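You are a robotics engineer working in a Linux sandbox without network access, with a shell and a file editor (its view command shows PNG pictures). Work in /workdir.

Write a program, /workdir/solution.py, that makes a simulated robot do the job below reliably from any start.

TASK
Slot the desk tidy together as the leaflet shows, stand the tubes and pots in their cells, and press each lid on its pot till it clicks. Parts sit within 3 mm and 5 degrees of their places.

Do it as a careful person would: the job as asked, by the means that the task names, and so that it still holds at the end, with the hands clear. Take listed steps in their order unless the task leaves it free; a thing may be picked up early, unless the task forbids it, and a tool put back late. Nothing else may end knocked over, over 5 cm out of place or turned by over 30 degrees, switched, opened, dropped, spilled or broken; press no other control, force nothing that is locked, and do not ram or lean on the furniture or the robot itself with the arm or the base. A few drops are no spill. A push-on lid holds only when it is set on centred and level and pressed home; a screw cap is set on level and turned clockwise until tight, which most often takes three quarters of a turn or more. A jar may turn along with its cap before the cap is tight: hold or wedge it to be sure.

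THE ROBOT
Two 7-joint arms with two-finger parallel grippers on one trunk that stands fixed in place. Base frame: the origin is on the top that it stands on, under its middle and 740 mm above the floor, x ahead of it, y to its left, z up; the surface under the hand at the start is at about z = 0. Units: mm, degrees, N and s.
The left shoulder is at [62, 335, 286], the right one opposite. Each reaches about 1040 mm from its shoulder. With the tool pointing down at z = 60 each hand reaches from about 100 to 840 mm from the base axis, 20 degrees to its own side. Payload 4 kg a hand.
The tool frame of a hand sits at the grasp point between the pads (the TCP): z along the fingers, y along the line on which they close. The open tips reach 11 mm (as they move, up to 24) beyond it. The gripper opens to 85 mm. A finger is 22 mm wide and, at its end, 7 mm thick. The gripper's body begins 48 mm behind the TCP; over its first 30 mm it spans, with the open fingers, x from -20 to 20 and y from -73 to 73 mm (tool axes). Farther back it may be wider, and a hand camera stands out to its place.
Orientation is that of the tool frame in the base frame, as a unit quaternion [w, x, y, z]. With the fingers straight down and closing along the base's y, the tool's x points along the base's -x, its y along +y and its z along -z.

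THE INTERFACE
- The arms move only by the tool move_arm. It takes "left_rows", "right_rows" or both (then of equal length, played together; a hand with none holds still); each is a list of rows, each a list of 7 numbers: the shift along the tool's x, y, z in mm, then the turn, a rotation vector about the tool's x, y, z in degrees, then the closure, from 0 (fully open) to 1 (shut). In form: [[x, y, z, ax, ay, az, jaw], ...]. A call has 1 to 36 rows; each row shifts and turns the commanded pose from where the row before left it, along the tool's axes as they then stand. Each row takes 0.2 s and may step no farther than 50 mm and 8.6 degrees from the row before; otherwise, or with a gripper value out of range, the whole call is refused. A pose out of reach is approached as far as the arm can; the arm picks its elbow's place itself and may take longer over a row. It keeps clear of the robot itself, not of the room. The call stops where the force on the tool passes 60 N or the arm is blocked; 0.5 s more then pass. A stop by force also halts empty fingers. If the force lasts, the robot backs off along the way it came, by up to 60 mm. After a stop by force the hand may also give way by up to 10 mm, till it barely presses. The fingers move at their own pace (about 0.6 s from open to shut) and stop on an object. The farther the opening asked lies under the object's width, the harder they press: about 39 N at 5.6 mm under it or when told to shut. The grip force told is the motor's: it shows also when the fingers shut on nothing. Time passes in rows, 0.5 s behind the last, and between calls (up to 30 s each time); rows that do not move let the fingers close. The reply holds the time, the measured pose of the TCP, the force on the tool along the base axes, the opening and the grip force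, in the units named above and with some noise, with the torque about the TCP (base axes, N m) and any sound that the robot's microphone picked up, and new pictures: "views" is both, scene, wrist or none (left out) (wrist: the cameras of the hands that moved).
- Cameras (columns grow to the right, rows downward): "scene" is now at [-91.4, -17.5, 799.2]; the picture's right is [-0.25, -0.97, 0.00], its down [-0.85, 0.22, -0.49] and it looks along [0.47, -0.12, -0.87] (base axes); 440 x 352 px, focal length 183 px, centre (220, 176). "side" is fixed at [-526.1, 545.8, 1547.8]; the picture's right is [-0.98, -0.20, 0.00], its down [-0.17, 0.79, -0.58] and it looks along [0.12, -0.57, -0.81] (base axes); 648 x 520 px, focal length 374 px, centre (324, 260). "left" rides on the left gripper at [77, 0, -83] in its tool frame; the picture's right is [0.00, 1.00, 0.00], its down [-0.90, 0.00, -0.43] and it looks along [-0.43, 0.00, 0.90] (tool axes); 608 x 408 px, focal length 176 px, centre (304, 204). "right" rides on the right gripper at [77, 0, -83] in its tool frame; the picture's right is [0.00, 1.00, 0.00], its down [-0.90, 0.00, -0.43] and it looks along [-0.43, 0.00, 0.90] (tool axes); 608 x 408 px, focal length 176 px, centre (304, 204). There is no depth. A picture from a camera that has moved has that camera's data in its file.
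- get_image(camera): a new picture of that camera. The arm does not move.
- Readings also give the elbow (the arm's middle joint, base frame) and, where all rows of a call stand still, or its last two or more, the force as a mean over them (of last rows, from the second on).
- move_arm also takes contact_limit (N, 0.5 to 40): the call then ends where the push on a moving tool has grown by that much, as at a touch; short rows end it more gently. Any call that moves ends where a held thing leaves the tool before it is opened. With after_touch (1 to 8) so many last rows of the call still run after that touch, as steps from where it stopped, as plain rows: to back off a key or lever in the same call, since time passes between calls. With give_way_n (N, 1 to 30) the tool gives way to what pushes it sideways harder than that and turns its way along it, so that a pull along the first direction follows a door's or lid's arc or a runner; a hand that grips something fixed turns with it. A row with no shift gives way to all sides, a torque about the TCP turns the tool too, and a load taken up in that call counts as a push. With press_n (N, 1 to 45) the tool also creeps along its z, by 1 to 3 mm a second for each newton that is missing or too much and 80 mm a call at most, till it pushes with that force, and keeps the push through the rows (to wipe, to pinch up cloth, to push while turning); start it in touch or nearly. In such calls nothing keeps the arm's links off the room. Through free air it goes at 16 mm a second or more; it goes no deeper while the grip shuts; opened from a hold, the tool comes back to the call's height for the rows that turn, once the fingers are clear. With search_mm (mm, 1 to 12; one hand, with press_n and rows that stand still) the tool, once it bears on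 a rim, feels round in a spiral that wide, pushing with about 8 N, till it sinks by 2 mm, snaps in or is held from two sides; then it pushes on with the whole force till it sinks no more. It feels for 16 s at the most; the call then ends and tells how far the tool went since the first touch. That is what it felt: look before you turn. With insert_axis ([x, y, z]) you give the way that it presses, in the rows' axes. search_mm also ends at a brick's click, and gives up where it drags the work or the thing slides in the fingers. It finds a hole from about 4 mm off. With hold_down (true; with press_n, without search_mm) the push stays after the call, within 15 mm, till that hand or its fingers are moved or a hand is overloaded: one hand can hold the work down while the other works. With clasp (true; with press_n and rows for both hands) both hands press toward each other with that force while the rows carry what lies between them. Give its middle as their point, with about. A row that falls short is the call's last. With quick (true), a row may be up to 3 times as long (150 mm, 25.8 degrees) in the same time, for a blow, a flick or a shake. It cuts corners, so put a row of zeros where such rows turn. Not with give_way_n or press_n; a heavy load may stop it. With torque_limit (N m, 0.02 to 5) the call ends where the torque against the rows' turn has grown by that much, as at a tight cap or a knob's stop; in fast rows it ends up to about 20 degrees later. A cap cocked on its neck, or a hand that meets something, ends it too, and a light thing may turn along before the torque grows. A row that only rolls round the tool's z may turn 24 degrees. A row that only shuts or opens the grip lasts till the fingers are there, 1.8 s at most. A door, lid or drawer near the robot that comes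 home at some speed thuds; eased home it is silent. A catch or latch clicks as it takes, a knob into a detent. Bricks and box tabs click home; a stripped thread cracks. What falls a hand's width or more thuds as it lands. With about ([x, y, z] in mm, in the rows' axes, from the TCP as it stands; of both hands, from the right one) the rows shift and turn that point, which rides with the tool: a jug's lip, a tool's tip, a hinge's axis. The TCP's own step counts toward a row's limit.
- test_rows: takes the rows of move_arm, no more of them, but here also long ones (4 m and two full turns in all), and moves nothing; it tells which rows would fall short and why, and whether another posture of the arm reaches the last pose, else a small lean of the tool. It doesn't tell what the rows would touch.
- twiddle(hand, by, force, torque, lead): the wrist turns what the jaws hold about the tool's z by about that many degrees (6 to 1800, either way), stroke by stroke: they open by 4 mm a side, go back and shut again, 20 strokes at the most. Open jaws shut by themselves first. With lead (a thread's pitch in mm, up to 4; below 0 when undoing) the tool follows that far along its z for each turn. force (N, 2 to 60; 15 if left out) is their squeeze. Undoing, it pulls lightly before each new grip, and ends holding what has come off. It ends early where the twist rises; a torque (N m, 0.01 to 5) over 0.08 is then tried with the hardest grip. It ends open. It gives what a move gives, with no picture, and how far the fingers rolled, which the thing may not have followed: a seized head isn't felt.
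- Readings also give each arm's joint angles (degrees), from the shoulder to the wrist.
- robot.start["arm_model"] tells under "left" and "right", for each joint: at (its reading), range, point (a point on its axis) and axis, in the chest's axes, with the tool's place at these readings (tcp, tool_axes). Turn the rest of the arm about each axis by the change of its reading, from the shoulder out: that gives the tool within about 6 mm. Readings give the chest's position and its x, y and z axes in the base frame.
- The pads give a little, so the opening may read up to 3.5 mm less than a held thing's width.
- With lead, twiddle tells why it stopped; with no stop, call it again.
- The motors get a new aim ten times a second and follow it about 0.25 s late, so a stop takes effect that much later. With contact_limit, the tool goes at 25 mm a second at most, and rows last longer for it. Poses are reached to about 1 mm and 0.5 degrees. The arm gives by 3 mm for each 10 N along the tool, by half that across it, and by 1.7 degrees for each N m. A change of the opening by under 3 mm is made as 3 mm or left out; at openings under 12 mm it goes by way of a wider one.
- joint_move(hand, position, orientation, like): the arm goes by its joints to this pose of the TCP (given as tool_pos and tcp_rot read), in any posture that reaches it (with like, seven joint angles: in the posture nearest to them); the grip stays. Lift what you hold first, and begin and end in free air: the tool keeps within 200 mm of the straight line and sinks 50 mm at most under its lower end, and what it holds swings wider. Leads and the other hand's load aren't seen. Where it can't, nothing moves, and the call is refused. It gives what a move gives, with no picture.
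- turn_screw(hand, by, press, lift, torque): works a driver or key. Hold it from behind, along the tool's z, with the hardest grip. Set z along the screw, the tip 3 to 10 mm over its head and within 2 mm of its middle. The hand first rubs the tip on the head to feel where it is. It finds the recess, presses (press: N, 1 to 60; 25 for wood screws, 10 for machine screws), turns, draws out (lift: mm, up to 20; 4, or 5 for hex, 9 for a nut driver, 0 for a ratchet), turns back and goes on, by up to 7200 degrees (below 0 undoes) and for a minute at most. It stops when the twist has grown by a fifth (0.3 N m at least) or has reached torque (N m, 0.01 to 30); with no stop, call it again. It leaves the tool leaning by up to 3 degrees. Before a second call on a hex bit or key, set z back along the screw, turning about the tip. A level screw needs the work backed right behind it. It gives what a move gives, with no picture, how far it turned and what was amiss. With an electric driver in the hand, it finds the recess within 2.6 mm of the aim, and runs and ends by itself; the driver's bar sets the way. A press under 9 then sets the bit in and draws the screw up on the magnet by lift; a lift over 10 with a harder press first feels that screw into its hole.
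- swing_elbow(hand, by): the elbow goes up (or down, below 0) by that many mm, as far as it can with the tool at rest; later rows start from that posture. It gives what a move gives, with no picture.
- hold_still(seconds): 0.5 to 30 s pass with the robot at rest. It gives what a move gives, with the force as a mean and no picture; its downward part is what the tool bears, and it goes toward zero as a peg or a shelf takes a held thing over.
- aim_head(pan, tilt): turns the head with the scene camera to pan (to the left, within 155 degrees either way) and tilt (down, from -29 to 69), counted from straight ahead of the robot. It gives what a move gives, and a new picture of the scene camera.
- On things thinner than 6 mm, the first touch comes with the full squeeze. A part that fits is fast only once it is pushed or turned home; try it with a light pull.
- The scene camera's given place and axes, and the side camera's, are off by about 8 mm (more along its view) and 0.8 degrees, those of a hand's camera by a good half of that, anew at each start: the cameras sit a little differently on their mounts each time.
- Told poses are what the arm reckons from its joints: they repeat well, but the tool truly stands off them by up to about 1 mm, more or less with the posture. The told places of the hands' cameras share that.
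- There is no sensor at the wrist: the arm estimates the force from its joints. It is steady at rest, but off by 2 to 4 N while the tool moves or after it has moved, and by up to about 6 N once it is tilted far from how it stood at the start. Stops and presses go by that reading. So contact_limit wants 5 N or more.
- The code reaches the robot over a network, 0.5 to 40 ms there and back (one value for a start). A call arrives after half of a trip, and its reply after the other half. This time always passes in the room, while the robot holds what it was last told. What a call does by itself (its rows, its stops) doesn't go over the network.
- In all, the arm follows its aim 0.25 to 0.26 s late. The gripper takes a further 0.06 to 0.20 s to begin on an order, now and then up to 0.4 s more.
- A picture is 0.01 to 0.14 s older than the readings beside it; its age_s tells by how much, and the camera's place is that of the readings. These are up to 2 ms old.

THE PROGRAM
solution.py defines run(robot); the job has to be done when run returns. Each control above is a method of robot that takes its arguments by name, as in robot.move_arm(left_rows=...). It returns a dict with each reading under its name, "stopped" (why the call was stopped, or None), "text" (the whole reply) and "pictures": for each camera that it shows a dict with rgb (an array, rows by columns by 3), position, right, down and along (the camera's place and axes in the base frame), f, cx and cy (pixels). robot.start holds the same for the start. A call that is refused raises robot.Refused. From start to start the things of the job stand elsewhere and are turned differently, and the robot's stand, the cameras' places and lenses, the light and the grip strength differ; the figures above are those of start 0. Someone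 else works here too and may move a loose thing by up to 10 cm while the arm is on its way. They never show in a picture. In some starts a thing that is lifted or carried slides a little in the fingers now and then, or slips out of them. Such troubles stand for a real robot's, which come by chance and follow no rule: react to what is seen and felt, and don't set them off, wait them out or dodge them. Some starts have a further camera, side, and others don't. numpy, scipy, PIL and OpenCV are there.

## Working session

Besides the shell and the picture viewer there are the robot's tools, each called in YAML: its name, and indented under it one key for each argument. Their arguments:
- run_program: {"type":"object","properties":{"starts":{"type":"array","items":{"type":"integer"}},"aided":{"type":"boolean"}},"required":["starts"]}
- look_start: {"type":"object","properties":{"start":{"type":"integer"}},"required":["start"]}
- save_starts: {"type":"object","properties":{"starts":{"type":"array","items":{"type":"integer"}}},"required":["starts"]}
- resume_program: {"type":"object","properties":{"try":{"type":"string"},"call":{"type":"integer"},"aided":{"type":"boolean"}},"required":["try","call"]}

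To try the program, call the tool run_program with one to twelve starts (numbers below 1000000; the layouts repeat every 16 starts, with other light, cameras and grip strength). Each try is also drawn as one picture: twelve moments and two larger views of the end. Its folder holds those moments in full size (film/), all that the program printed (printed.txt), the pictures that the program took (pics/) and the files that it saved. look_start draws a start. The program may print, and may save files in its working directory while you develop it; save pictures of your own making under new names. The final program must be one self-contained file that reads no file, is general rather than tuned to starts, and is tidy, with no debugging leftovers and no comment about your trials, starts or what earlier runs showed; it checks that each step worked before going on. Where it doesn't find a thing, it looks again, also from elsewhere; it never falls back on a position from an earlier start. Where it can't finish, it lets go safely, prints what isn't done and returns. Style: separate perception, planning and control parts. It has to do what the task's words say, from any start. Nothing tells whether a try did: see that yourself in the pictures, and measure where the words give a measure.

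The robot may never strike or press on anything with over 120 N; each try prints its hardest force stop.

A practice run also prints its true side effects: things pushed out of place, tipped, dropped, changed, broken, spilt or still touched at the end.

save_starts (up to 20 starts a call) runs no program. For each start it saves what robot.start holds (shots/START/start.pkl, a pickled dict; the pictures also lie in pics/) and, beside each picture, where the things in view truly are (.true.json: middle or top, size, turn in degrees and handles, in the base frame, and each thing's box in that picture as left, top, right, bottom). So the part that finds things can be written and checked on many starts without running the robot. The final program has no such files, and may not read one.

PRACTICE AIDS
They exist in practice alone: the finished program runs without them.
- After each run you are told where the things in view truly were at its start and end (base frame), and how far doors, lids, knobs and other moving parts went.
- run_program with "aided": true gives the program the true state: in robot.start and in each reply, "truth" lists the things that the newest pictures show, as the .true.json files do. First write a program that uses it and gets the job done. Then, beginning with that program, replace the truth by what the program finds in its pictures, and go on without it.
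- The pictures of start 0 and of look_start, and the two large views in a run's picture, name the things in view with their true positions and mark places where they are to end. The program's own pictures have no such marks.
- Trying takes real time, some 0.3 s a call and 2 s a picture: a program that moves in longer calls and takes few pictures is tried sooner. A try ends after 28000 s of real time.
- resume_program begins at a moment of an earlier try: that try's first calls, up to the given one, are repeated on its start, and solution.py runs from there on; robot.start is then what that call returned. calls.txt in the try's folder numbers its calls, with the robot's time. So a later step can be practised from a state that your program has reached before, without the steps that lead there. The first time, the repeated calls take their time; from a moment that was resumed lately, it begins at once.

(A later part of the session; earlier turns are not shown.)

```bash
cd /workdir/runs/035_start151; ls pics | head -8; ls pics | tail -4; python3 - <<'EOF'
import json,glob
for f in sorted(glob.glob('pics/*.json'))[:200]:
    d=json.load(open(f))
    if 'position' in d:
        print(f[5:-5], [round(x) for x in d['position']], [round(x,2) for x in d['along']], d.get('time',''))
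EOF
```

```text
000_left.json
000_left.png
000_right.json
000_right.png
000_scene.json
000_scene.png
000_side.json
000_side.png
997_left.json
997_left.png
999_left.json
999_left.png
000_left [337, 200, 362] [0.43, -0.0, -0.9] 
000_right [361, -140, 403] [0.43, -0.0, -0.9] 
000_scene [-91, -3, 798] [0.47, -0.02, -0.88] 
000_side [572, 305, 1325] [-0.36, -0.45, -0.82] 
006_right [476, -269, 463] [-0.42, -0.0, -0.91] 
008_right [220, -93, 462] [0.0, -0.43, -0.9] 
011_right [266, -7, 260] [0.43, -0.07, -0.9] 
014_right [338, 79, 260] [0.16, -0.39, -0.9] 
017_right [308, 71, 266] [-0.2, -0.18, -0.96] 
019_right [457, -4, 263] [-0.54, -0.21, -0.82] 
022_right [292, -34, 266] [-0.13, 0.19, -0.97] 
027_right [414, -34, 298] [-0.15, 0.4, -0.9] 
036_left [250, -16, 462] [0.0, 0.43, -0.9] 
038_left [477, 151, 461] [-0.43, -0.01, -0.9] 
041_left [316, 88, 254] [-0.14, -0.4, -0.9] 
044_left [392, 1, 254] [-0.42, -0.08, -0.9] 
046_left [388, 32, 261] [-0.13, 0.23, -0.96] 
049_left [286, -99, 256] [-0.11, 0.57, -0.82] 
051_left [288, 69, 263] [0.21, 0.1, -0.97] 
056_left [264, -52, 292] [0.43, 0.08, -0.9] 
061_left [331, 154, 249] [0.17, 0.4, -0.9] 
064_left [412, 189, 249] [-0.4, 0.16, -0.9] 
066_left [378, 269, 249] [-0.16, -0.4, -0.9] 
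071_left [511, 48, 249] [-0.27, -0.34, -0.9] 
074_left [518, -39, 250] [-0.33, 0.27, -0.9] 
076_left [432, -49, 249] [0.27, 0.33, -0.9] 
081_left [432, 264, 249] [-0.43, -0.0, -0.9] 
085_left [431, 263, 134] [-0.43, -0.0, -0.9] 
087_left [431, 263, 134] [-0.43, 0.0, -0.9] 
091_left [415, 95, 285] [-0.49, 0.03, -0.87] 
093_left [416, 94, 146] [-0.49, 0.03, -0.87] 
1004_left [191, 393, 283] [0.22, 0.37, -0.9] 
1008_left [376, 208, 284] [-0.4, 0.15, -0.9] 
1012_left [561, 393, 284] [-0.21, 0.37, -0.9] 
1016_left [377, 577, 284] [-0.43, -0.0, -0.9] 
1018_left [375, 393, 285] [-0.33, 0.27, -0.9] 
1020_right [255, -299, 285] [0.21, -0.37, -0.9] 
1022_right [441, -485, 284] [-0.43, 0.0, -0.9] 
1026_right [625, -300, 284] [-0.22, -0.38, -0.9] 
1030_right [440, -115, 284] [-0.41, -0.15, -0.9] 
1032_right [440, -299, 284] [-0.33, -0.28, -0.9] 
1036_left [408, 345, 283] [-0.43, 0.0, -0.9] 
1038_left [223, 160, 283] [0.22, 0.37, -0.9] 
103_left [413, 94, 134] [-0.43, 0.03, -0.9] 
1042_left [408, -23, 284] [0.4, 0.14, -0.9] 
1046_left [593, 161, 284] [-0.08, 0.42, -0.9] 
1048_left [408, 161, 283] [-0.08, 0.42, -0.9] 
1050_left [417, 392, 249] [-0.33, 0.28, -0.9] 
1052_left [357, 258, 283] [-0.4, 0.15, -0.9] 
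1056_left [543, 442, 284] [-0.21, 0.37, -0.9] 
1060_left [359, 626, 283] [-0.43, 0.01, -0.9] 
1062_left [173, 442, 283] [-0.08, 0.43, -0.9] 
1064_left [358, 442, 283] [-0.33, 0.28, -0.9] 
1066_left [439, 365, 284] [-0.43, 0.0, -0.9] 
1068_left [255, 181, 284] [0.21, 0.37, -0.9] 
1072_left [440, -3, 283] [0.41, 0.14, -0.9] 
1077_left [624, 181, 285] [-0.07, 0.42, -0.9] 
1079_left [440, 181, 282] [-0.07, 0.42, -0.9] 
1081_left [360, 239, 284] [-0.4, 0.15, -0.9] 
1085_left [545, 425, 284] [-0.21, 0.37, -0.9] 
1089_left [360, 608, 284] [-0.43, -0.0, -0.9] 
1091_left [175, 425, 284] [0.08, 0.42, -0.9] 
1093_left [360, 424, 284] [-0.33, 0.28, -0.9] 
1097_left [405, 181, 284] [-0.07, 0.42, -0.91] 
1099_left [219, 365, 283] [0.41, -0.15, -0.9] 
1103_left [91, 181, 284] [0.32, -0.28, -0.9] 
1105_left [220, -5, 283] [0.41, 0.14, -0.9] 
1107_left [220, 181, 283] [0.33, 0.27, -0.91] 
110_left [333, 99, 248] [-0.43, 0.03, -0.9] 
1112_left [200, 432, 283] [-0.08, 0.42, -0.9] 
1116_left [384, 248, 284] [-0.4, 0.14, -0.9] 
1120_left [569, 432, 283] [0.08, 0.43, -0.9] 
1124_left [385, 618, 283] [-0.43, 0.0, -0.9] 
1126_left [385, 432, 283] [-0.08, 0.43, -0.9] 
112_left [431, 229, 248] [-0.43, -0.0, -0.9] 
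1130_left [440, 126, 284] [-0.43, -0.01, -0.9] 
1132_left [256, -60, 285] [0.22, 0.37, -0.9] 
1136_left [440, -245, 284] [-0.4, 0.15, -0.9] 
1140_left [624, -60, 283] [-0.22, 0.37, -0.9] 
1142_left [440, -59, 284] [0.33, 0.28, -0.9] 
1147_left [357, 214, 284] [-0.4, 0.14, -0.9] 
1151_left [542, 398, 284] [-0.07, 0.43, -0.9] 
1155_left [356, 582, 284] [-0.42, -0.0, -0.91] 
1157_left [226, 398, 283] [0.08, 0.42, -0.9] 
1159_left [357, 398, 284] [-0.21, 0.37, -0.9] 
1163_left [405, -59, 283] [0.08, 0.42, -0.9] 
1165_left [221, 126, 283] [0.43, -0.0, -0.9] 
1167_left [90, -60, 283] [0.33, 0.28, -0.9] 
1171_left [219, -243, 284] [0.41, 0.15, -0.9] 
1173_left [219, -59, 284] [0.33, 0.28, -0.9] 
1177_left [198, 389, 284] [0.21, 0.38, -0.9] 
1181_left [381, 204, 283] [-0.4, 0.14, -0.9] 
1185_left [566, 390, 284] [-0.21, 0.37, -0.9] 
1189_left [382, 575, 283] [-0.43, 0.0, -0.9] 
118_left [431, 229, 134] [-0.42, -0.0, -0.91] 
1191_left [382, 390, 284] [-0.22, 0.37, -0.9] 
1194_right [255, -301, 284] [0.22, -0.37, -0.9] 
1196_right [440, -485, 284] [-0.43, 0.0, -0.9] 
1200_right [625, -300, 285] [-0.21, -0.38, -0.9] 
1204_right [441, -115, 284] [-0.41, -0.14, -0.9] 
1206_right [440, -299, 284] [-0.33, -0.28, -0.9] 
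1209_left [409, 353, 282] [-0.43, 0.0, -0.9] 
120_left [432, 229, 133] [-0.43, -0.0, -0.9] 
1211_left [225, 168, 283] [0.21, 0.37, -0.9] 
1215_left [408, -16, 283] [0.41, 0.14, -0.9] 
1219_left [594, 168, 284] [0.07, 0.43, -0.9] 
1221_left [409, 168, 283] [0.07, 0.43, -0.9] 
1225_left [405, -299, 284] [-0.21, 0.37, -0.9] 
1227_left [221, -115, 283] [0.43, -0.0, -0.9] 
1231_left [221, -374, 284] [0.08, 0.42, -0.9] 
1233_left [221, -300, 283] [0.33, 0.28, -0.9] 
1238_left [190, 392, 284] [0.22, 0.37, -0.9] 
1242_left [376, 208, 283] [-0.41, 0.15, -0.9] 
1246_left [561, 392, 284] [-0.21, 0.37, -0.9] 
124_left [414, 38, 284] [-0.49, 0.04, -0.87] 
1250_left [377, 577, 283] [-0.43, 0.0, -0.9] 
1252_left [377, 393, 283] [-0.33, 0.28, -0.9] 
1263_left [365, 258, 283] [-0.41, 0.15, -0.9] 
1267_left [550, 444, 283] [-0.21, 0.38, -0.9] 
126_left [415, 38, 145] [-0.49, 0.03, -0.87] 
1271_left [364, 629, 284] [-0.4, -0.15, -0.9] 
1273_left [179, 444, 283] [-0.07, 0.42, -0.9] 
1275_left [364, 444, 283] [-0.43, 0.0, -0.9] 
1277_left [327, 545, 284] [-0.4, -0.15, -0.9] 
1279_left [254, 360, 283] [0.08, 0.43, -0.9] 
1283_left [328, 176, 284] [-0.41, 0.14, -0.9] 
1287_left [513, 360, 283] [-0.21, 0.37, -0.9] 
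1289_left [328, 361, 283] [-0.33, 0.28, -0.9] 
1292_left [440, 365, 284] [-0.43, -0.0, -0.9] 
1294_left [255, 182, 283] [0.22, 0.37, -0.9] 
1298_left [441, -3, 284] [0.41, 0.14, -0.9] 
1302_left [625, 180, 283] [-0.22, 0.38, -0.9] 
1304_left [440, 181, 283] [-0.07, 0.43, -0.9] 
1306_left [336, 208, 284] [-0.4, 0.15, -0.9] 
1310_left [521, 392, 283] [-0.21, 0.38, -0.9] 
1314_left [337, 578, 283] [-0.43, 0.0, -0.9] 
1316_left [206, 393, 283] [0.08, 0.42, -0.9] 
1318_left [336, 392, 283] [-0.33, 0.28, -0.9] 
1320_left [405, 180, 284] [-0.07, 0.42, -0.9] 
1324_left [220, 365, 283] [0.41, -0.15, -0.9] 
1328_left [90, 181, 284] [0.33, -0.28, -0.9] 
1330_left [221, -4, 284] [0.4, 0.15, -0.9] 
1332_left [220, 180, 283] [0.33, 0.27, -0.9] 
1334_left [230, 336, 284] [0.21, 0.37, -0.9] 
1339_left [359, 152, 284] [0.41, 0.14, -0.9] 
1343_left [544, 336, 284] [0.08, 0.42, -0.9] 
1347_left [359, 520, 283] [-0.43, -0.0, -0.9] 
1349_left [361, 336, 283] [0.07, 0.42, -0.9] 
1353_left [439, 126, 284] [-0.42, -0.01, -0.91] 
1355_left [256, -60, 284] [0.22, 0.37, -0.9] 
1359_left [440, -245, 284] [-0.4, 0.15, -0.9] 
1363_left [625, -60, 283] [-0.21, 0.37, -0.9] 
1365_left [440, -58, 284] [0.33, 0.27, -0.9] 
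1369_left [370, 187, 283] [0.41, 0.15, -0.9] 
136_left [411, 38, 134] [-0.43, 0.03, -0.9] 
1373_left [555, 372, 283] [-0.07, 0.43, -0.9] 
1377_left [370, 558, 284] [-0.43, -0.0, -0.9] 
1379_left [241, 372, 283] [0.08, 0.43, -0.9] 
1381_left [370, 373, 283] [-0.07, 0.42, -0.9] 
1385_left [405, -58, 285] [0.08, 0.42, -0.91] 
1387_left [220, 126, 284] [0.43, -0.0, -0.9] 
1389_left [90, -59, 284] [0.34, 0.27, -0.9] 
1393_left [220, -244, 284] [0.4, 0.15, -0.9] 
1395_left [220, -60, 284] [0.4, 0.15, -0.9] 
1398_left [308, 139, 284] [-0.43, 0.0, -0.9] 
1400_left [123, -46, 284] [0.22, 0.37, -0.9] 
1404_left [308, -230, 284] [0.41, 0.14, -0.9] 
1408_left [493, -46, 284] [0.07, 0.43, -0.9] 
1410_left [308, -46, 283] [0.33, 0.28, -0.9] 
1415_right [256, -299, 284] [0.21, -0.38, -0.9] 
1417_right [439, -486, 284] [-0.43, -0.0, -0.9] 
1421_right [625, -300, 284] [-0.22, -0.37, -0.9] 
1425_right [440, -116, 285] [-0.4, -0.14, -0.91] 
1427_right [440, -300, 284] [-0.33, -0.28, -0.9] 
1430_left [407, 345, 284] [-0.43, 0.01, -0.9] 
1432_left [223, 161, 284] [0.22, 0.37, -0.9] 
1436_left [408, -24, 284] [-0.4, 0.14, -0.91] 
143_left [332, 43, 248] [-0.43, 0.03, -0.9] 
1440_left [593, 161, 284] [-0.21, 0.37, -0.9] 
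1442_left [408, 162, 283] [-0.21, 0.37, -0.9] 
1446_left [405, -300, 284] [-0.21, 0.38, -0.9] 
1448_left [220, -114, 284] [0.43, -0.0, -0.9] 
1452_left [220, -374, 284] [0.07, 0.42, -0.9] 
1454_left [220, -299, 284] [0.22, 0.37, -0.9] 
1459_left [238, 377, 284] [0.08, 0.42, -0.9] 
145_left [432, 195, 248] [-0.43, -0.0, -0.9] 
1463_left [367, 192, 284] [-0.4, 0.15, -0.9] 
1467_left [553, 376, 283] [-0.21, 0.38, -0.9] 
1471_left [369, 562, 284] [-0.43, 0.0, -0.9] 
1473_left [369, 376, 283] [-0.41, 0.15, -0.9] 
1477_left [242, -84, 307] [0.37, 0.21, -0.9] 
1480_left [240, -84, 195] [0.37, 0.21, -0.9] 
1484_left [235, -74, 281] [0.39, 0.19, -0.9] 
1486_left [234, -74, 206] [0.39, 0.19, -0.9] 
1498_left [235, -75, 279] [0.39, 0.21, -0.9] 
149_left [431, 195, 133] [-0.43, -0.0, -0.9] 
1500_left [238, -74, 206] [0.38, 0.2, -0.9] 
151_left [431, 195, 133] [-0.43, -0.0, -0.9] 
1523_right [128, 62, 285] [0.43, -0.0, -0.9] 
1525_right [313, 247, 284] [0.07, -0.43, -0.9] 
```

```bash
cd /workdir/runs/035_start151; python3 - <<'EOF'
import json,glob,re
fs=sorted(glob.glob('pics/*.json'),key=lambda f:int(re.search(r'(\d+)_',f)[1]))
out=[]
for f in fs:
    n=int(re.search(r'(\d+)_',f)[1])
    d=json.load(open(f))
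    if 520<n<900: out.append(f"{f[5:-5]}:{','.join(str(round(x)) for x in d['position'])}")
print('  '.join(out))
EOF
python3 - <<'EOF'
from PIL import Image
a=Image.open('/workdir/runs/035_start151/pics/036_left.png').convert('RGB'); b=Image.open('/workdir/runs/035_start151/pics/038_left.png').convert('RGB')
m=Image.new('RGB',(1216,408)); m.paste(a,(0,0)); m.paste(b,(608,0)); m=m.resize((1824,612)); m.save('/workdir/pics/m.png')
EOF
```

```text
527_right:311,69,249  532_right:75,22,249  536_right:75,21,155  540_right:371,58,316  542_right:369,57,227  549_right:370,60,170  555_right:307,12,249  558_right:507,-159,250  563_right:507,-160,155  567_right:365,2,318  569_right:366,2,228  575_right:366,5,170  581_right:303,-44,250  583_right:231,90,250  591_right:231,90,120  595_right:371,117,283  597_right:372,117,206  611_right:311,70,247  613_right:200,201,248  618_right:200,202,120  623_right:376,48,282  625_right:376,48,206  635_right:307,13,248  639_right:213,217,232  643_right:211,220,103  649_right:124,67,286  653_right:310,252,284  657_right:-60,252,284  661_right:125,252,284  663_right:142,149,210  673_right:143,150,83  678_right:310,252,284  682_right:-60,252,284  686_right:125,67,284  688_right:125,252,284  696_left:195,168,191  703_left:195,167,62  707_left:316,-151,224  709_left:315,-151,148  723_left:304,-42,249  745_left:303,-41,248  764_left:303,-41,249  781_left:303,-41,249  784_left:275,-154,283  788_left:460,31,283  792_left:275,160,283  794_left:90,31,283  796_left:275,31,285  800_left:197,392,284  805_left:381,207,284  809_left:567,391,284  813_left:382,575,283  815_left:381,392,283  819_left:460,32,284  823_left:275,160,284  825_left:90,31,282  829_left:276,-154,284  833_left:275,31,283  838_left:197,393,284  842_left:382,207,284  846_left:567,391,284  850_left:383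,577,283  852_left:383,392,283  857_left:405,-59,284  861_left:220,126,283  863_left:92,-60,284  867_left:220,-244,283  871_left:220,-59,283  875_left:196,392,284  879_left:381,206,283  884_left:566,391,283  888_left:382,576,283  890_left:381,392,283  892_left:405,180,283  896_left:220,366,284
```

View /workdir/pics/m.png

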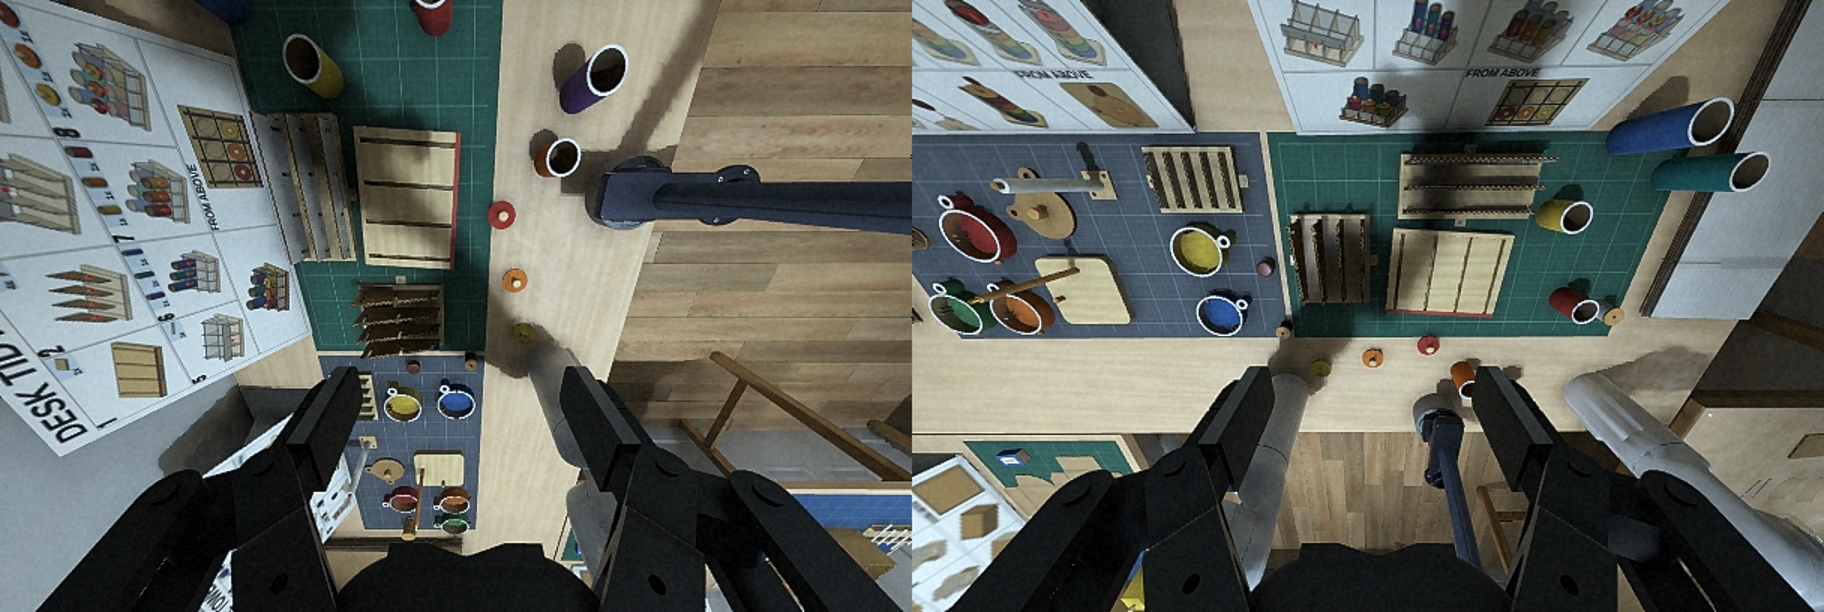

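```bash
cd /workdir/runs/035_start151; cat > /tmp/mm.py <<'EOF'
import sys,glob
from PIL import Image, ImageDraw
ns=sys.argv[2:]; cols=3
ims=[]
for n in ns:
    f=[g for g in glob.glob(f'{sys.argv[1]}/pics/{int(n):03d}_*.png')][0]
    a=Image.open(f).convert('RGB'); ImageDraw.Draw(a).text((4,4),f.split('/')[-1],fill=(255,255,0)); ims.append(a)
rows=(len(ims)+cols-1)//cols
m=Image.new('RGB',(608*cols,408*rows))
for i,a in enumerate(ims): m.paste(a,(608*(i%cols),408*(i//cols)))
m.save('/workdir/pics/m.png')
EOF
python3 /tmp/mm.py . 639 643 663 673 696 703 707 709 723 745 764 781; sed -n 636,786p calls.txt | awk '{printf "%s:%s:%s ", $1,$2,substr($4,1,1)}'
```

```text
636:943.0:j 637:943.8:m 638:944.9:m 639:948.4:j 640:950.1:m 641:950.9:m 642:953.5:m 643:954.3:m 644:955.0:m 645:955.7:m 646:956.4:m 647:958.7:m 648:959.4:m 649:961.0:m 650:962.1:m 651:965.4:m 652:966.1:m 653:967.4:m 654:968.1:m 655:969.0:m 656:969.7:m 657:970.4:m 658:971.1:m 659:971.9:m 660:974.5:m 661:977.0:m 662:978.1:m 663:979.8:m 664:980.9:m 665:982.4:m 666:983.4:m 667:985.1:m 668:985.8:m 669:988.0:m 670:988.7:m 671:989.4:m 672:990.1:m 673:990.9:m 674:993.2:m 675:993.9:m 676:994.6:m 677:996.1:m 678:997.0:m 679:997.7:m 680:998.4:m 681:999.1:m 682:999.9:m 683:1000.6:m 684:1001.9:m 685:1003.0:m 686:1004.5:m 687:1005.2:m 688:1006.9:m 689:1007.6:m 690:1009.9:m 691:1012.2:m 692:1012.9:m 693:1013.6:m 694:1014.3:m 695:1015.0:m 696:1016.5:m 697:1017.4:m 698:1018.1:m 699:1018.9:m 700:1019.6:m 701:1020.3:m 702:1021.0:m 703:1022.3:m 704:1023.4:m 705:1024.9:m 706:1025.6:m 707:1027.4:m 708:1028.1:m 709:1030.3:m 710:1031.0:m 711:1031.7:m 712:1034.0:m 713:1034.7:m 714:1035.4:m 715:1036.2:m 716:1036.9:m 717:1038.6:m 718:1039.5:m 719:1040.2:m 720:1041.5:m 721:1042.6:m 722:1044.1:m 723:1045.0:m 724:1046.7:m 725:1047.4:m 726:1049.9:m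 727:1050.6:m 728:1051.3:m 729:1056.0:j 730:1056.7:m 731:1057.4:m 732:1058.2:m 733:1063.9:j 734:1064.6:m 735:1065.3:m 736:1069.5:m 737:1070.2:m 738:1072.7:m 739:1073.4:m 740:1084.7:m 741:1092.9:j 742:1093.6:m 743:1094.3:m 744:1095.0:m 745:1103.6:j 746:1104.3:m 747:1105.0:m 748:1105.8:m 749:1109.4:j 750:1110.1:m 751:1110.8:m 752:1111.6:m 753:1116.4:j 754:1117.1:m 755:1117.8:m 756:1119.3:m 757:1120.0:m 758:1130.5:m 759:1133.8:j 760:1134.5:m 761:1135.2:m 762:1136.2:m 763:1141.9:j 764:1142.6:m 765:1143.3:m 766:1147.4:m 767:1148.2:m 768:1148.9:m 769:1154.6:j 770:1155.3:m 771:1156.0:m 772:1156.8:m 773:1160.5:j 774:1161.2:m 775:1161.9:m 776:1173.6:m 777:1181.8:j 778:1182.5:m 779:1183.2:m 780:1183.9:m 781:1192.5:j 782:1193.2:m 783:1193.9:m 784:1194.7:m 785:1198.3:j 786:1199.0:m 
```

View /workdir/pics/m.png

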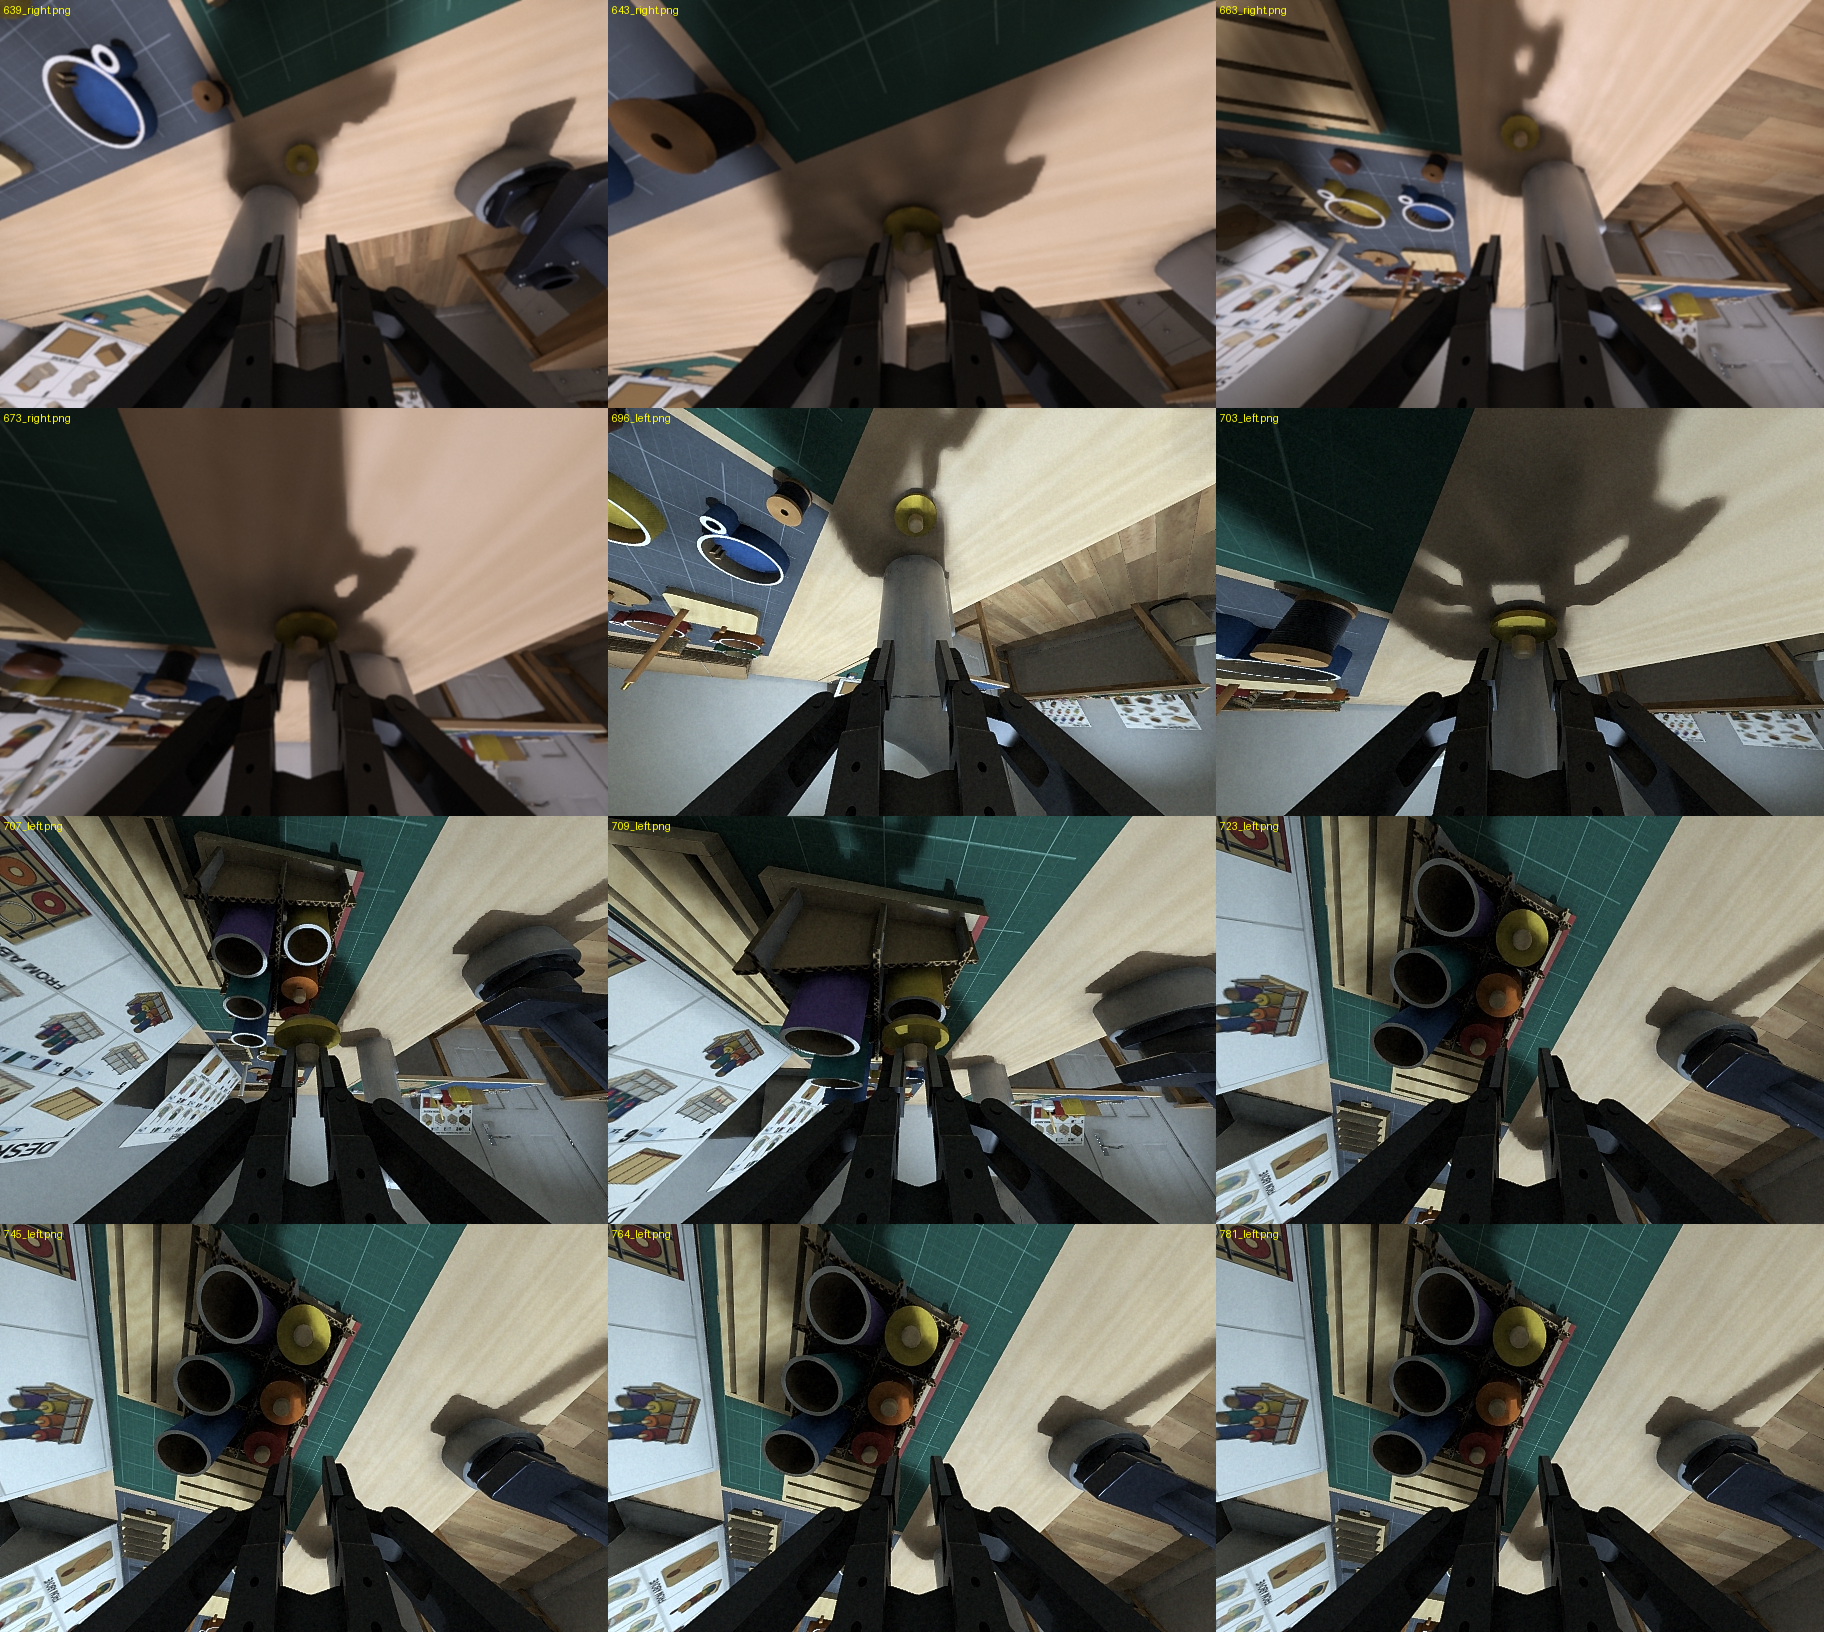

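```bash
cd /workdir/dev; cat src/26_parts.py; sed -n 1,110p src/20_view.py; cat ../runs/035_start151/pics/781_left.json
```

```text
# ======================================================================================
# Perception: racks and standing parts
# ======================================================================================

def tray_edges(rack, z, mix):
    corners = block(rack.half, 0.0)[[0, 2, 6, 4]] + z * UP
    return sum(line_edge(a + 3 * unit(b - a), b - 3 * unit(b - a), unit((a + b) * [1, 1, 0]), mix, spacing=3.0)
               for a, b in zip(corners, np.roll(corners, -1, 0)))


def fit_rack(views, rack, guess, panels):
    """The rack's pose near the guess, by its tray and by the panels that still stand in it."""
    seats = [(panel, rack.seat(panel)) for panel in panels]
    blockers = [Solid((guess @ seat).apply(panel.corners())) for panel, seat in seats]
    return fit_edges(views, tray_edges(rack, RACK_TOP, (0.6, 0.4, 0.0)), guess, FLAT, (4, 2, 2), blockers, panels=seats)


def find_rack(views, rack, base):
    """The full rack's pose by its outline against the mat, which hardly tells its front from its back."""
    bodies = [block(rack.half, RACK_TOP)] + [rack.seat(panel).apply(panel.corners()) for panel in rack.panels]
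    rim = tray_edges(rack, 0.7 * RACK_TOP, REDNESS)
    places = Area(*TABLE, 3.0).search(views, rim, np.arange(0.0, 180.0, 3.0), count=6, spacing=40.0)
    fits = [fit_edges(views, lambda view, pose: silhouette(view, pose, bodies, REDNESS), spun(place, spin),
                      FLAT, (4, 2, 2), contrast=0.12)
            for _, place in places for spin in (0.0, 180.0) if apart(place, base) > 100.0]
    return max(fits, key=Fit.share).pose


def fit_rack_both_ways(views, rack, place):
    """The full rack fitted either way round; the way that shows more of its panels' tops comes first."""
    fits = [fit_rack(views, rack, spun(place, spin), rack.panels) for spin in (0.0, 180.0)]
    return sorted(fits, key=lambda fit: -fit.count(FLUTES))


def fit_standing_panel(views, panel, guess, blockers=()):
    """Where the top edge of a panel lies, across its board, when it stands or leans in a groove."""
    return max((fit_edges(views, None, guess.nudged([0, 0, 0, 0, lean, 0]), (3, 0, 0, 0, 0, 2), (3, 2), blockers,
                          panels=[(panel, level(0, 0, 0))]) for lean in (0.0, -4.5, 4.5, -9.0, 9.0)), key=Fit.count)


def top_offset(panel, pose, upright):
    """How far to the side of its upright place a panel's top edge is."""
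    return abs(upright.local(pose.apply(panel.height * UP))[0])


def tint(part, colours):
    """How well each of the colours agrees with the part's, from 0 to 1."""
    hue, saturation, _ = cv2.cvtColor(np.float32(colours)[None] / 255.0, cv2.COLOR_RGB2HSV)[0].T
    own, spread, least = part.colour
    return np.exp(-(wrap(hue - own) / spread) ** 2) * np.clip((saturation - least) / 0.15, 0.0, 1.0)


def chroma(part):
    """The colour mix in which the part stands out, whatever the light."""
    logs = np.log(cv2.cvtColor(np.float32([[[part.colour[0], 0.65, 1.0]]]), cv2.COLOR_HSV2RGB)[0, 0])
    return tuple(2.0 * (logs - logs.mean()) / np.ptp(logs))


def colour_share(part, views, pose, blockers=()):
    """How much of a cup's wall, or of a lid's disc, shows the part's colour."""
    colours = []
    for view in views:
        if isinstance(part, Lid):
            points = np.r_[circle(13.0, LID_DISC), circle(18.0, LID_DISC)]
        else:
            points = np.concatenate([circle(CUP_RADIUS, z) for z in np.linspace(8.0, part.height - 8.0, 6)])
            facing = (unit(pose.local(view.camera.pos) - points) * points)[:, :2].sum(1) / CUP_RADIUS
            points = points[facing > 0.15]
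        colours.append(view.colours(pose.apply(points), blockers))
    colours = np.concatenate(colours)
    return float(tint(part, colours).mean()) if len(colours) > 8 else 0.0


def top_edges(part):
    """The edges of a cup's white rim, or of a lid's disc."""
    if isinstance(part, Lid):
        return circle_edge(CUP_RADIUS, (PLUG + LID_DISC) / 2, 1.0, chroma(part))
    return circle_edge(CUP_BORE, part.height, -1.0) + circle_edge(CUP_RADIUS, part.height, 1.0, BLUE)


def fit_round(views, part, guess, blockers=(), reaches=(4, 2, 2)):
    """A cup's or a lid's pose near the guess."""
    def lid_edges(view, pose):
        disc = silhouette(view, pose, [cylinder(CUP_RADIUS, PLUG, LID_DISC)], ANY_CHANGE, spacing=3.0)
        return disc + circle_edge(KNOB_RADIUS, part.height, 1.0, BLUE, KNOB, 20)

    edges = lid_edges if isinstance(part, Lid) else top_edges(part)
    return fit_edges(views, edges, guess, (20, 20, 0, 0, 0, 0), reaches, blockers, 0.12)


@dataclass
class Sighting:
    sureness: float
    pose: Pose


def sight_round(views, part, guess, blockers=()):
    """A cup or a lid near the guess, and how sure it is by shape and colour that it is this one."""
    fit = fit_round(views, part, guess, blockers)
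    shape = fit.share(within=1.2) * min(1.0, fit.count(within=1.2) / 16)
    if isinstance(part, Lid):
        shape *= 0.7 * min(1.0, 6.0 * fit.share(KNOB, within=1.2))
    return Sighting(shape * colour_share(part, views, fit.pose, blockers), fit.pose)


def find_round(views, part, area, scene, z=0.0):
    """The likeliest place in the area for a cup or a lid that stands at the height z."""
    taken = [pose for other, pose in scene.poses(but=[part]).items()
             if not isinstance(other, Panel) and pose.pos[2] + other.height > z + 5.0]
    places = [place.at_height(z) for _, place in area.search(views, top_edges(part).shifted(z * UP), count=8)
              if all(apart(place, pose) > 35.0 for pose in taken)]
    sightings = [sight_round(views, part, place, scene.solids(but=[part])) for place in places]
    return max(sightings, key=by_sureness, default=Sighting(0.0, None))


# ======================================================================================
# Perception: pictures and the fitting of edges
# ======================================================================================

class View:
    """A picture of a hand's camera, with the pose of the tool at which it was taken."""

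    def __init__(self, picture, tool, opening, mount):
        self.rgb = np.asarray(picture["rgb"], np.float32)
        self.shade = np.log(self.rgb.mean(2) + 15.0)
        self.focal = float(picture["f"])
        self.centre = np.array([picture["cx"] - 0.5, picture["cy"] - 0.5])
        self.tool, self.opening = tool, opening
        self.remount(mount)

    def remount(self, mount):
        self.mount = mount
        self.camera = self.tool @ mount
        self.free = self._free_pixels()

    def _free_pixels(self):
        """The pixels that the hand itself does not cover."""
        covered = np.zeros(self.rgb.shape[:2], np.uint8)
        for box in gripper_boxes(self.opening):
            corners = np.array(list(itertools.product(*box.T)))
            corners[:, 2] = np.maximum(corners[:, 2], -90.0)
            pixels = self.project(corners, self.mount)
            cv2.fillConvexPoly(covered, cv2.convexHull(np.round(pixels).astype(np.int32)), 1)
        covered = cv2.dilate(covered, np.ones((7, 7), np.uint8))
        covered[:3], covered[-3:], covered[:, :3], covered[:, -3:] = 1, 1, 1, 1
        return 1 - covered

    def project(self, points, camera=None):
        local = (camera or self.camera).local(points)
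        return self.centre + self.focal * local[..., :2] / np.maximum(local[..., 2:], 1.0)

    def grain(self, points):
        """How long a stretch of a level face one pixel covers at each point."""
        way = points - self.camera.pos
        depth = np.maximum(way @ self.camera.rot[:, 2], 1.0)
        return np.sqrt(depth ** 3 / np.maximum(-way[..., 2], 1.0)) / self.focal

    def pick(self, image, pixels, method=cv2.INTER_LINEAR):
        """The image's values at any array of pixel positions."""
        pixels = np.clip(pixels, -50, 5000).astype(np.float32)
        flat = pixels.reshape(len(pixels), -1, 2)
        values = cv2.remap(image, flat[..., 0], flat[..., 1], method)
        return values.reshape(pixels.shape[:-1] + image.shape[2:])

    def sees(self, points, blockers=(), margin=1.5):
        seen = self.pick(self.free, self.project(points), cv2.INTER_NEAREST) > 0
        for blocker in blockers:
            seen &= ~blocker.hides(self.camera.pos, points, margin)
        return seen

    def colours(self, points, blockers=()):
        """The colours of those of the points that are in sight."""
        if not len(points):
            return np.zeros((0, 3), np.float32)
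        return self.pick(self.rgb, self.project(points))[self.sees(points, blockers)]


@dataclass
class Edges:
    """Points on a thing's edges, in its own frame.

    Across each edge, going the way of `across`, the colour mix `mix` (weights of the logarithms
    of red, green and blue) falls; with ANY_CHANGE the colour just changes."""
    points: np.ndarray
    along: np.ndarray
    across: np.ndarray
    mix: np.ndarray
    label: np.ndarray

    def __add__(self, other):
        return Edges(*(np.concatenate(pair) for pair in zip(vars(self).values(), vars(other).values())))

    def __radd__(self, nothing):
        return self

    def __getitem__(self, chosen):
        return Edges(*(values[chosen] for values in vars(self).values()))

    def __len__(self):
        return len(self.points)

    def shifted(self, by):
        return replace(self, points=self.points + by)

    def placed(self, pose):
        return Edges(pose.apply(self.points), self.along @ pose.rot.T, self.across @ pose.rot.T, self.mix, self.label)


BRIGHTNESS = (0.3, 0.5, 0.2)
REDNESS = (1.0, -1.0, 0.0)
WOODINESS = (1.0, -0.5, 0.0)
GREEN = (0.0, 1.0, 0.0)
BLUE = (0.0, 0.0, 1.0)
ANY_CHANGE = (0.0, 0.0, 0.0)
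FLUTES, KNOB, NOTCHES = -1, -2, -3


def line_edge(start, end, across, mix=BRIGHTNESS, label=0, spacing=5.0):
    start, end = np.array(start, float), np.array(end, float)
    count = max(1, round(np.linalg.norm(end - start) / spacing))
    share = (np.arange(count)[:, None] + 0.5) / count
    return Edges(start + share * (end - start), np.tile(unit(end - start), (count, 1)),
                 np.tile(np.array(across, float), (count, 1)), np.tile(mix, (count, 1)), np.full(count, label))


{"position": [303.3, -40.7, 248.8], "right": [-0.9311, -0.3649, -0.0009], "down": [-0.3303, 0.8418, 0.427], "along": [-0.155, 0.3978, -0.9043], "f": 176.3, "cx": 304.0, "cy": 204.0, "age_s": 0.025}
```

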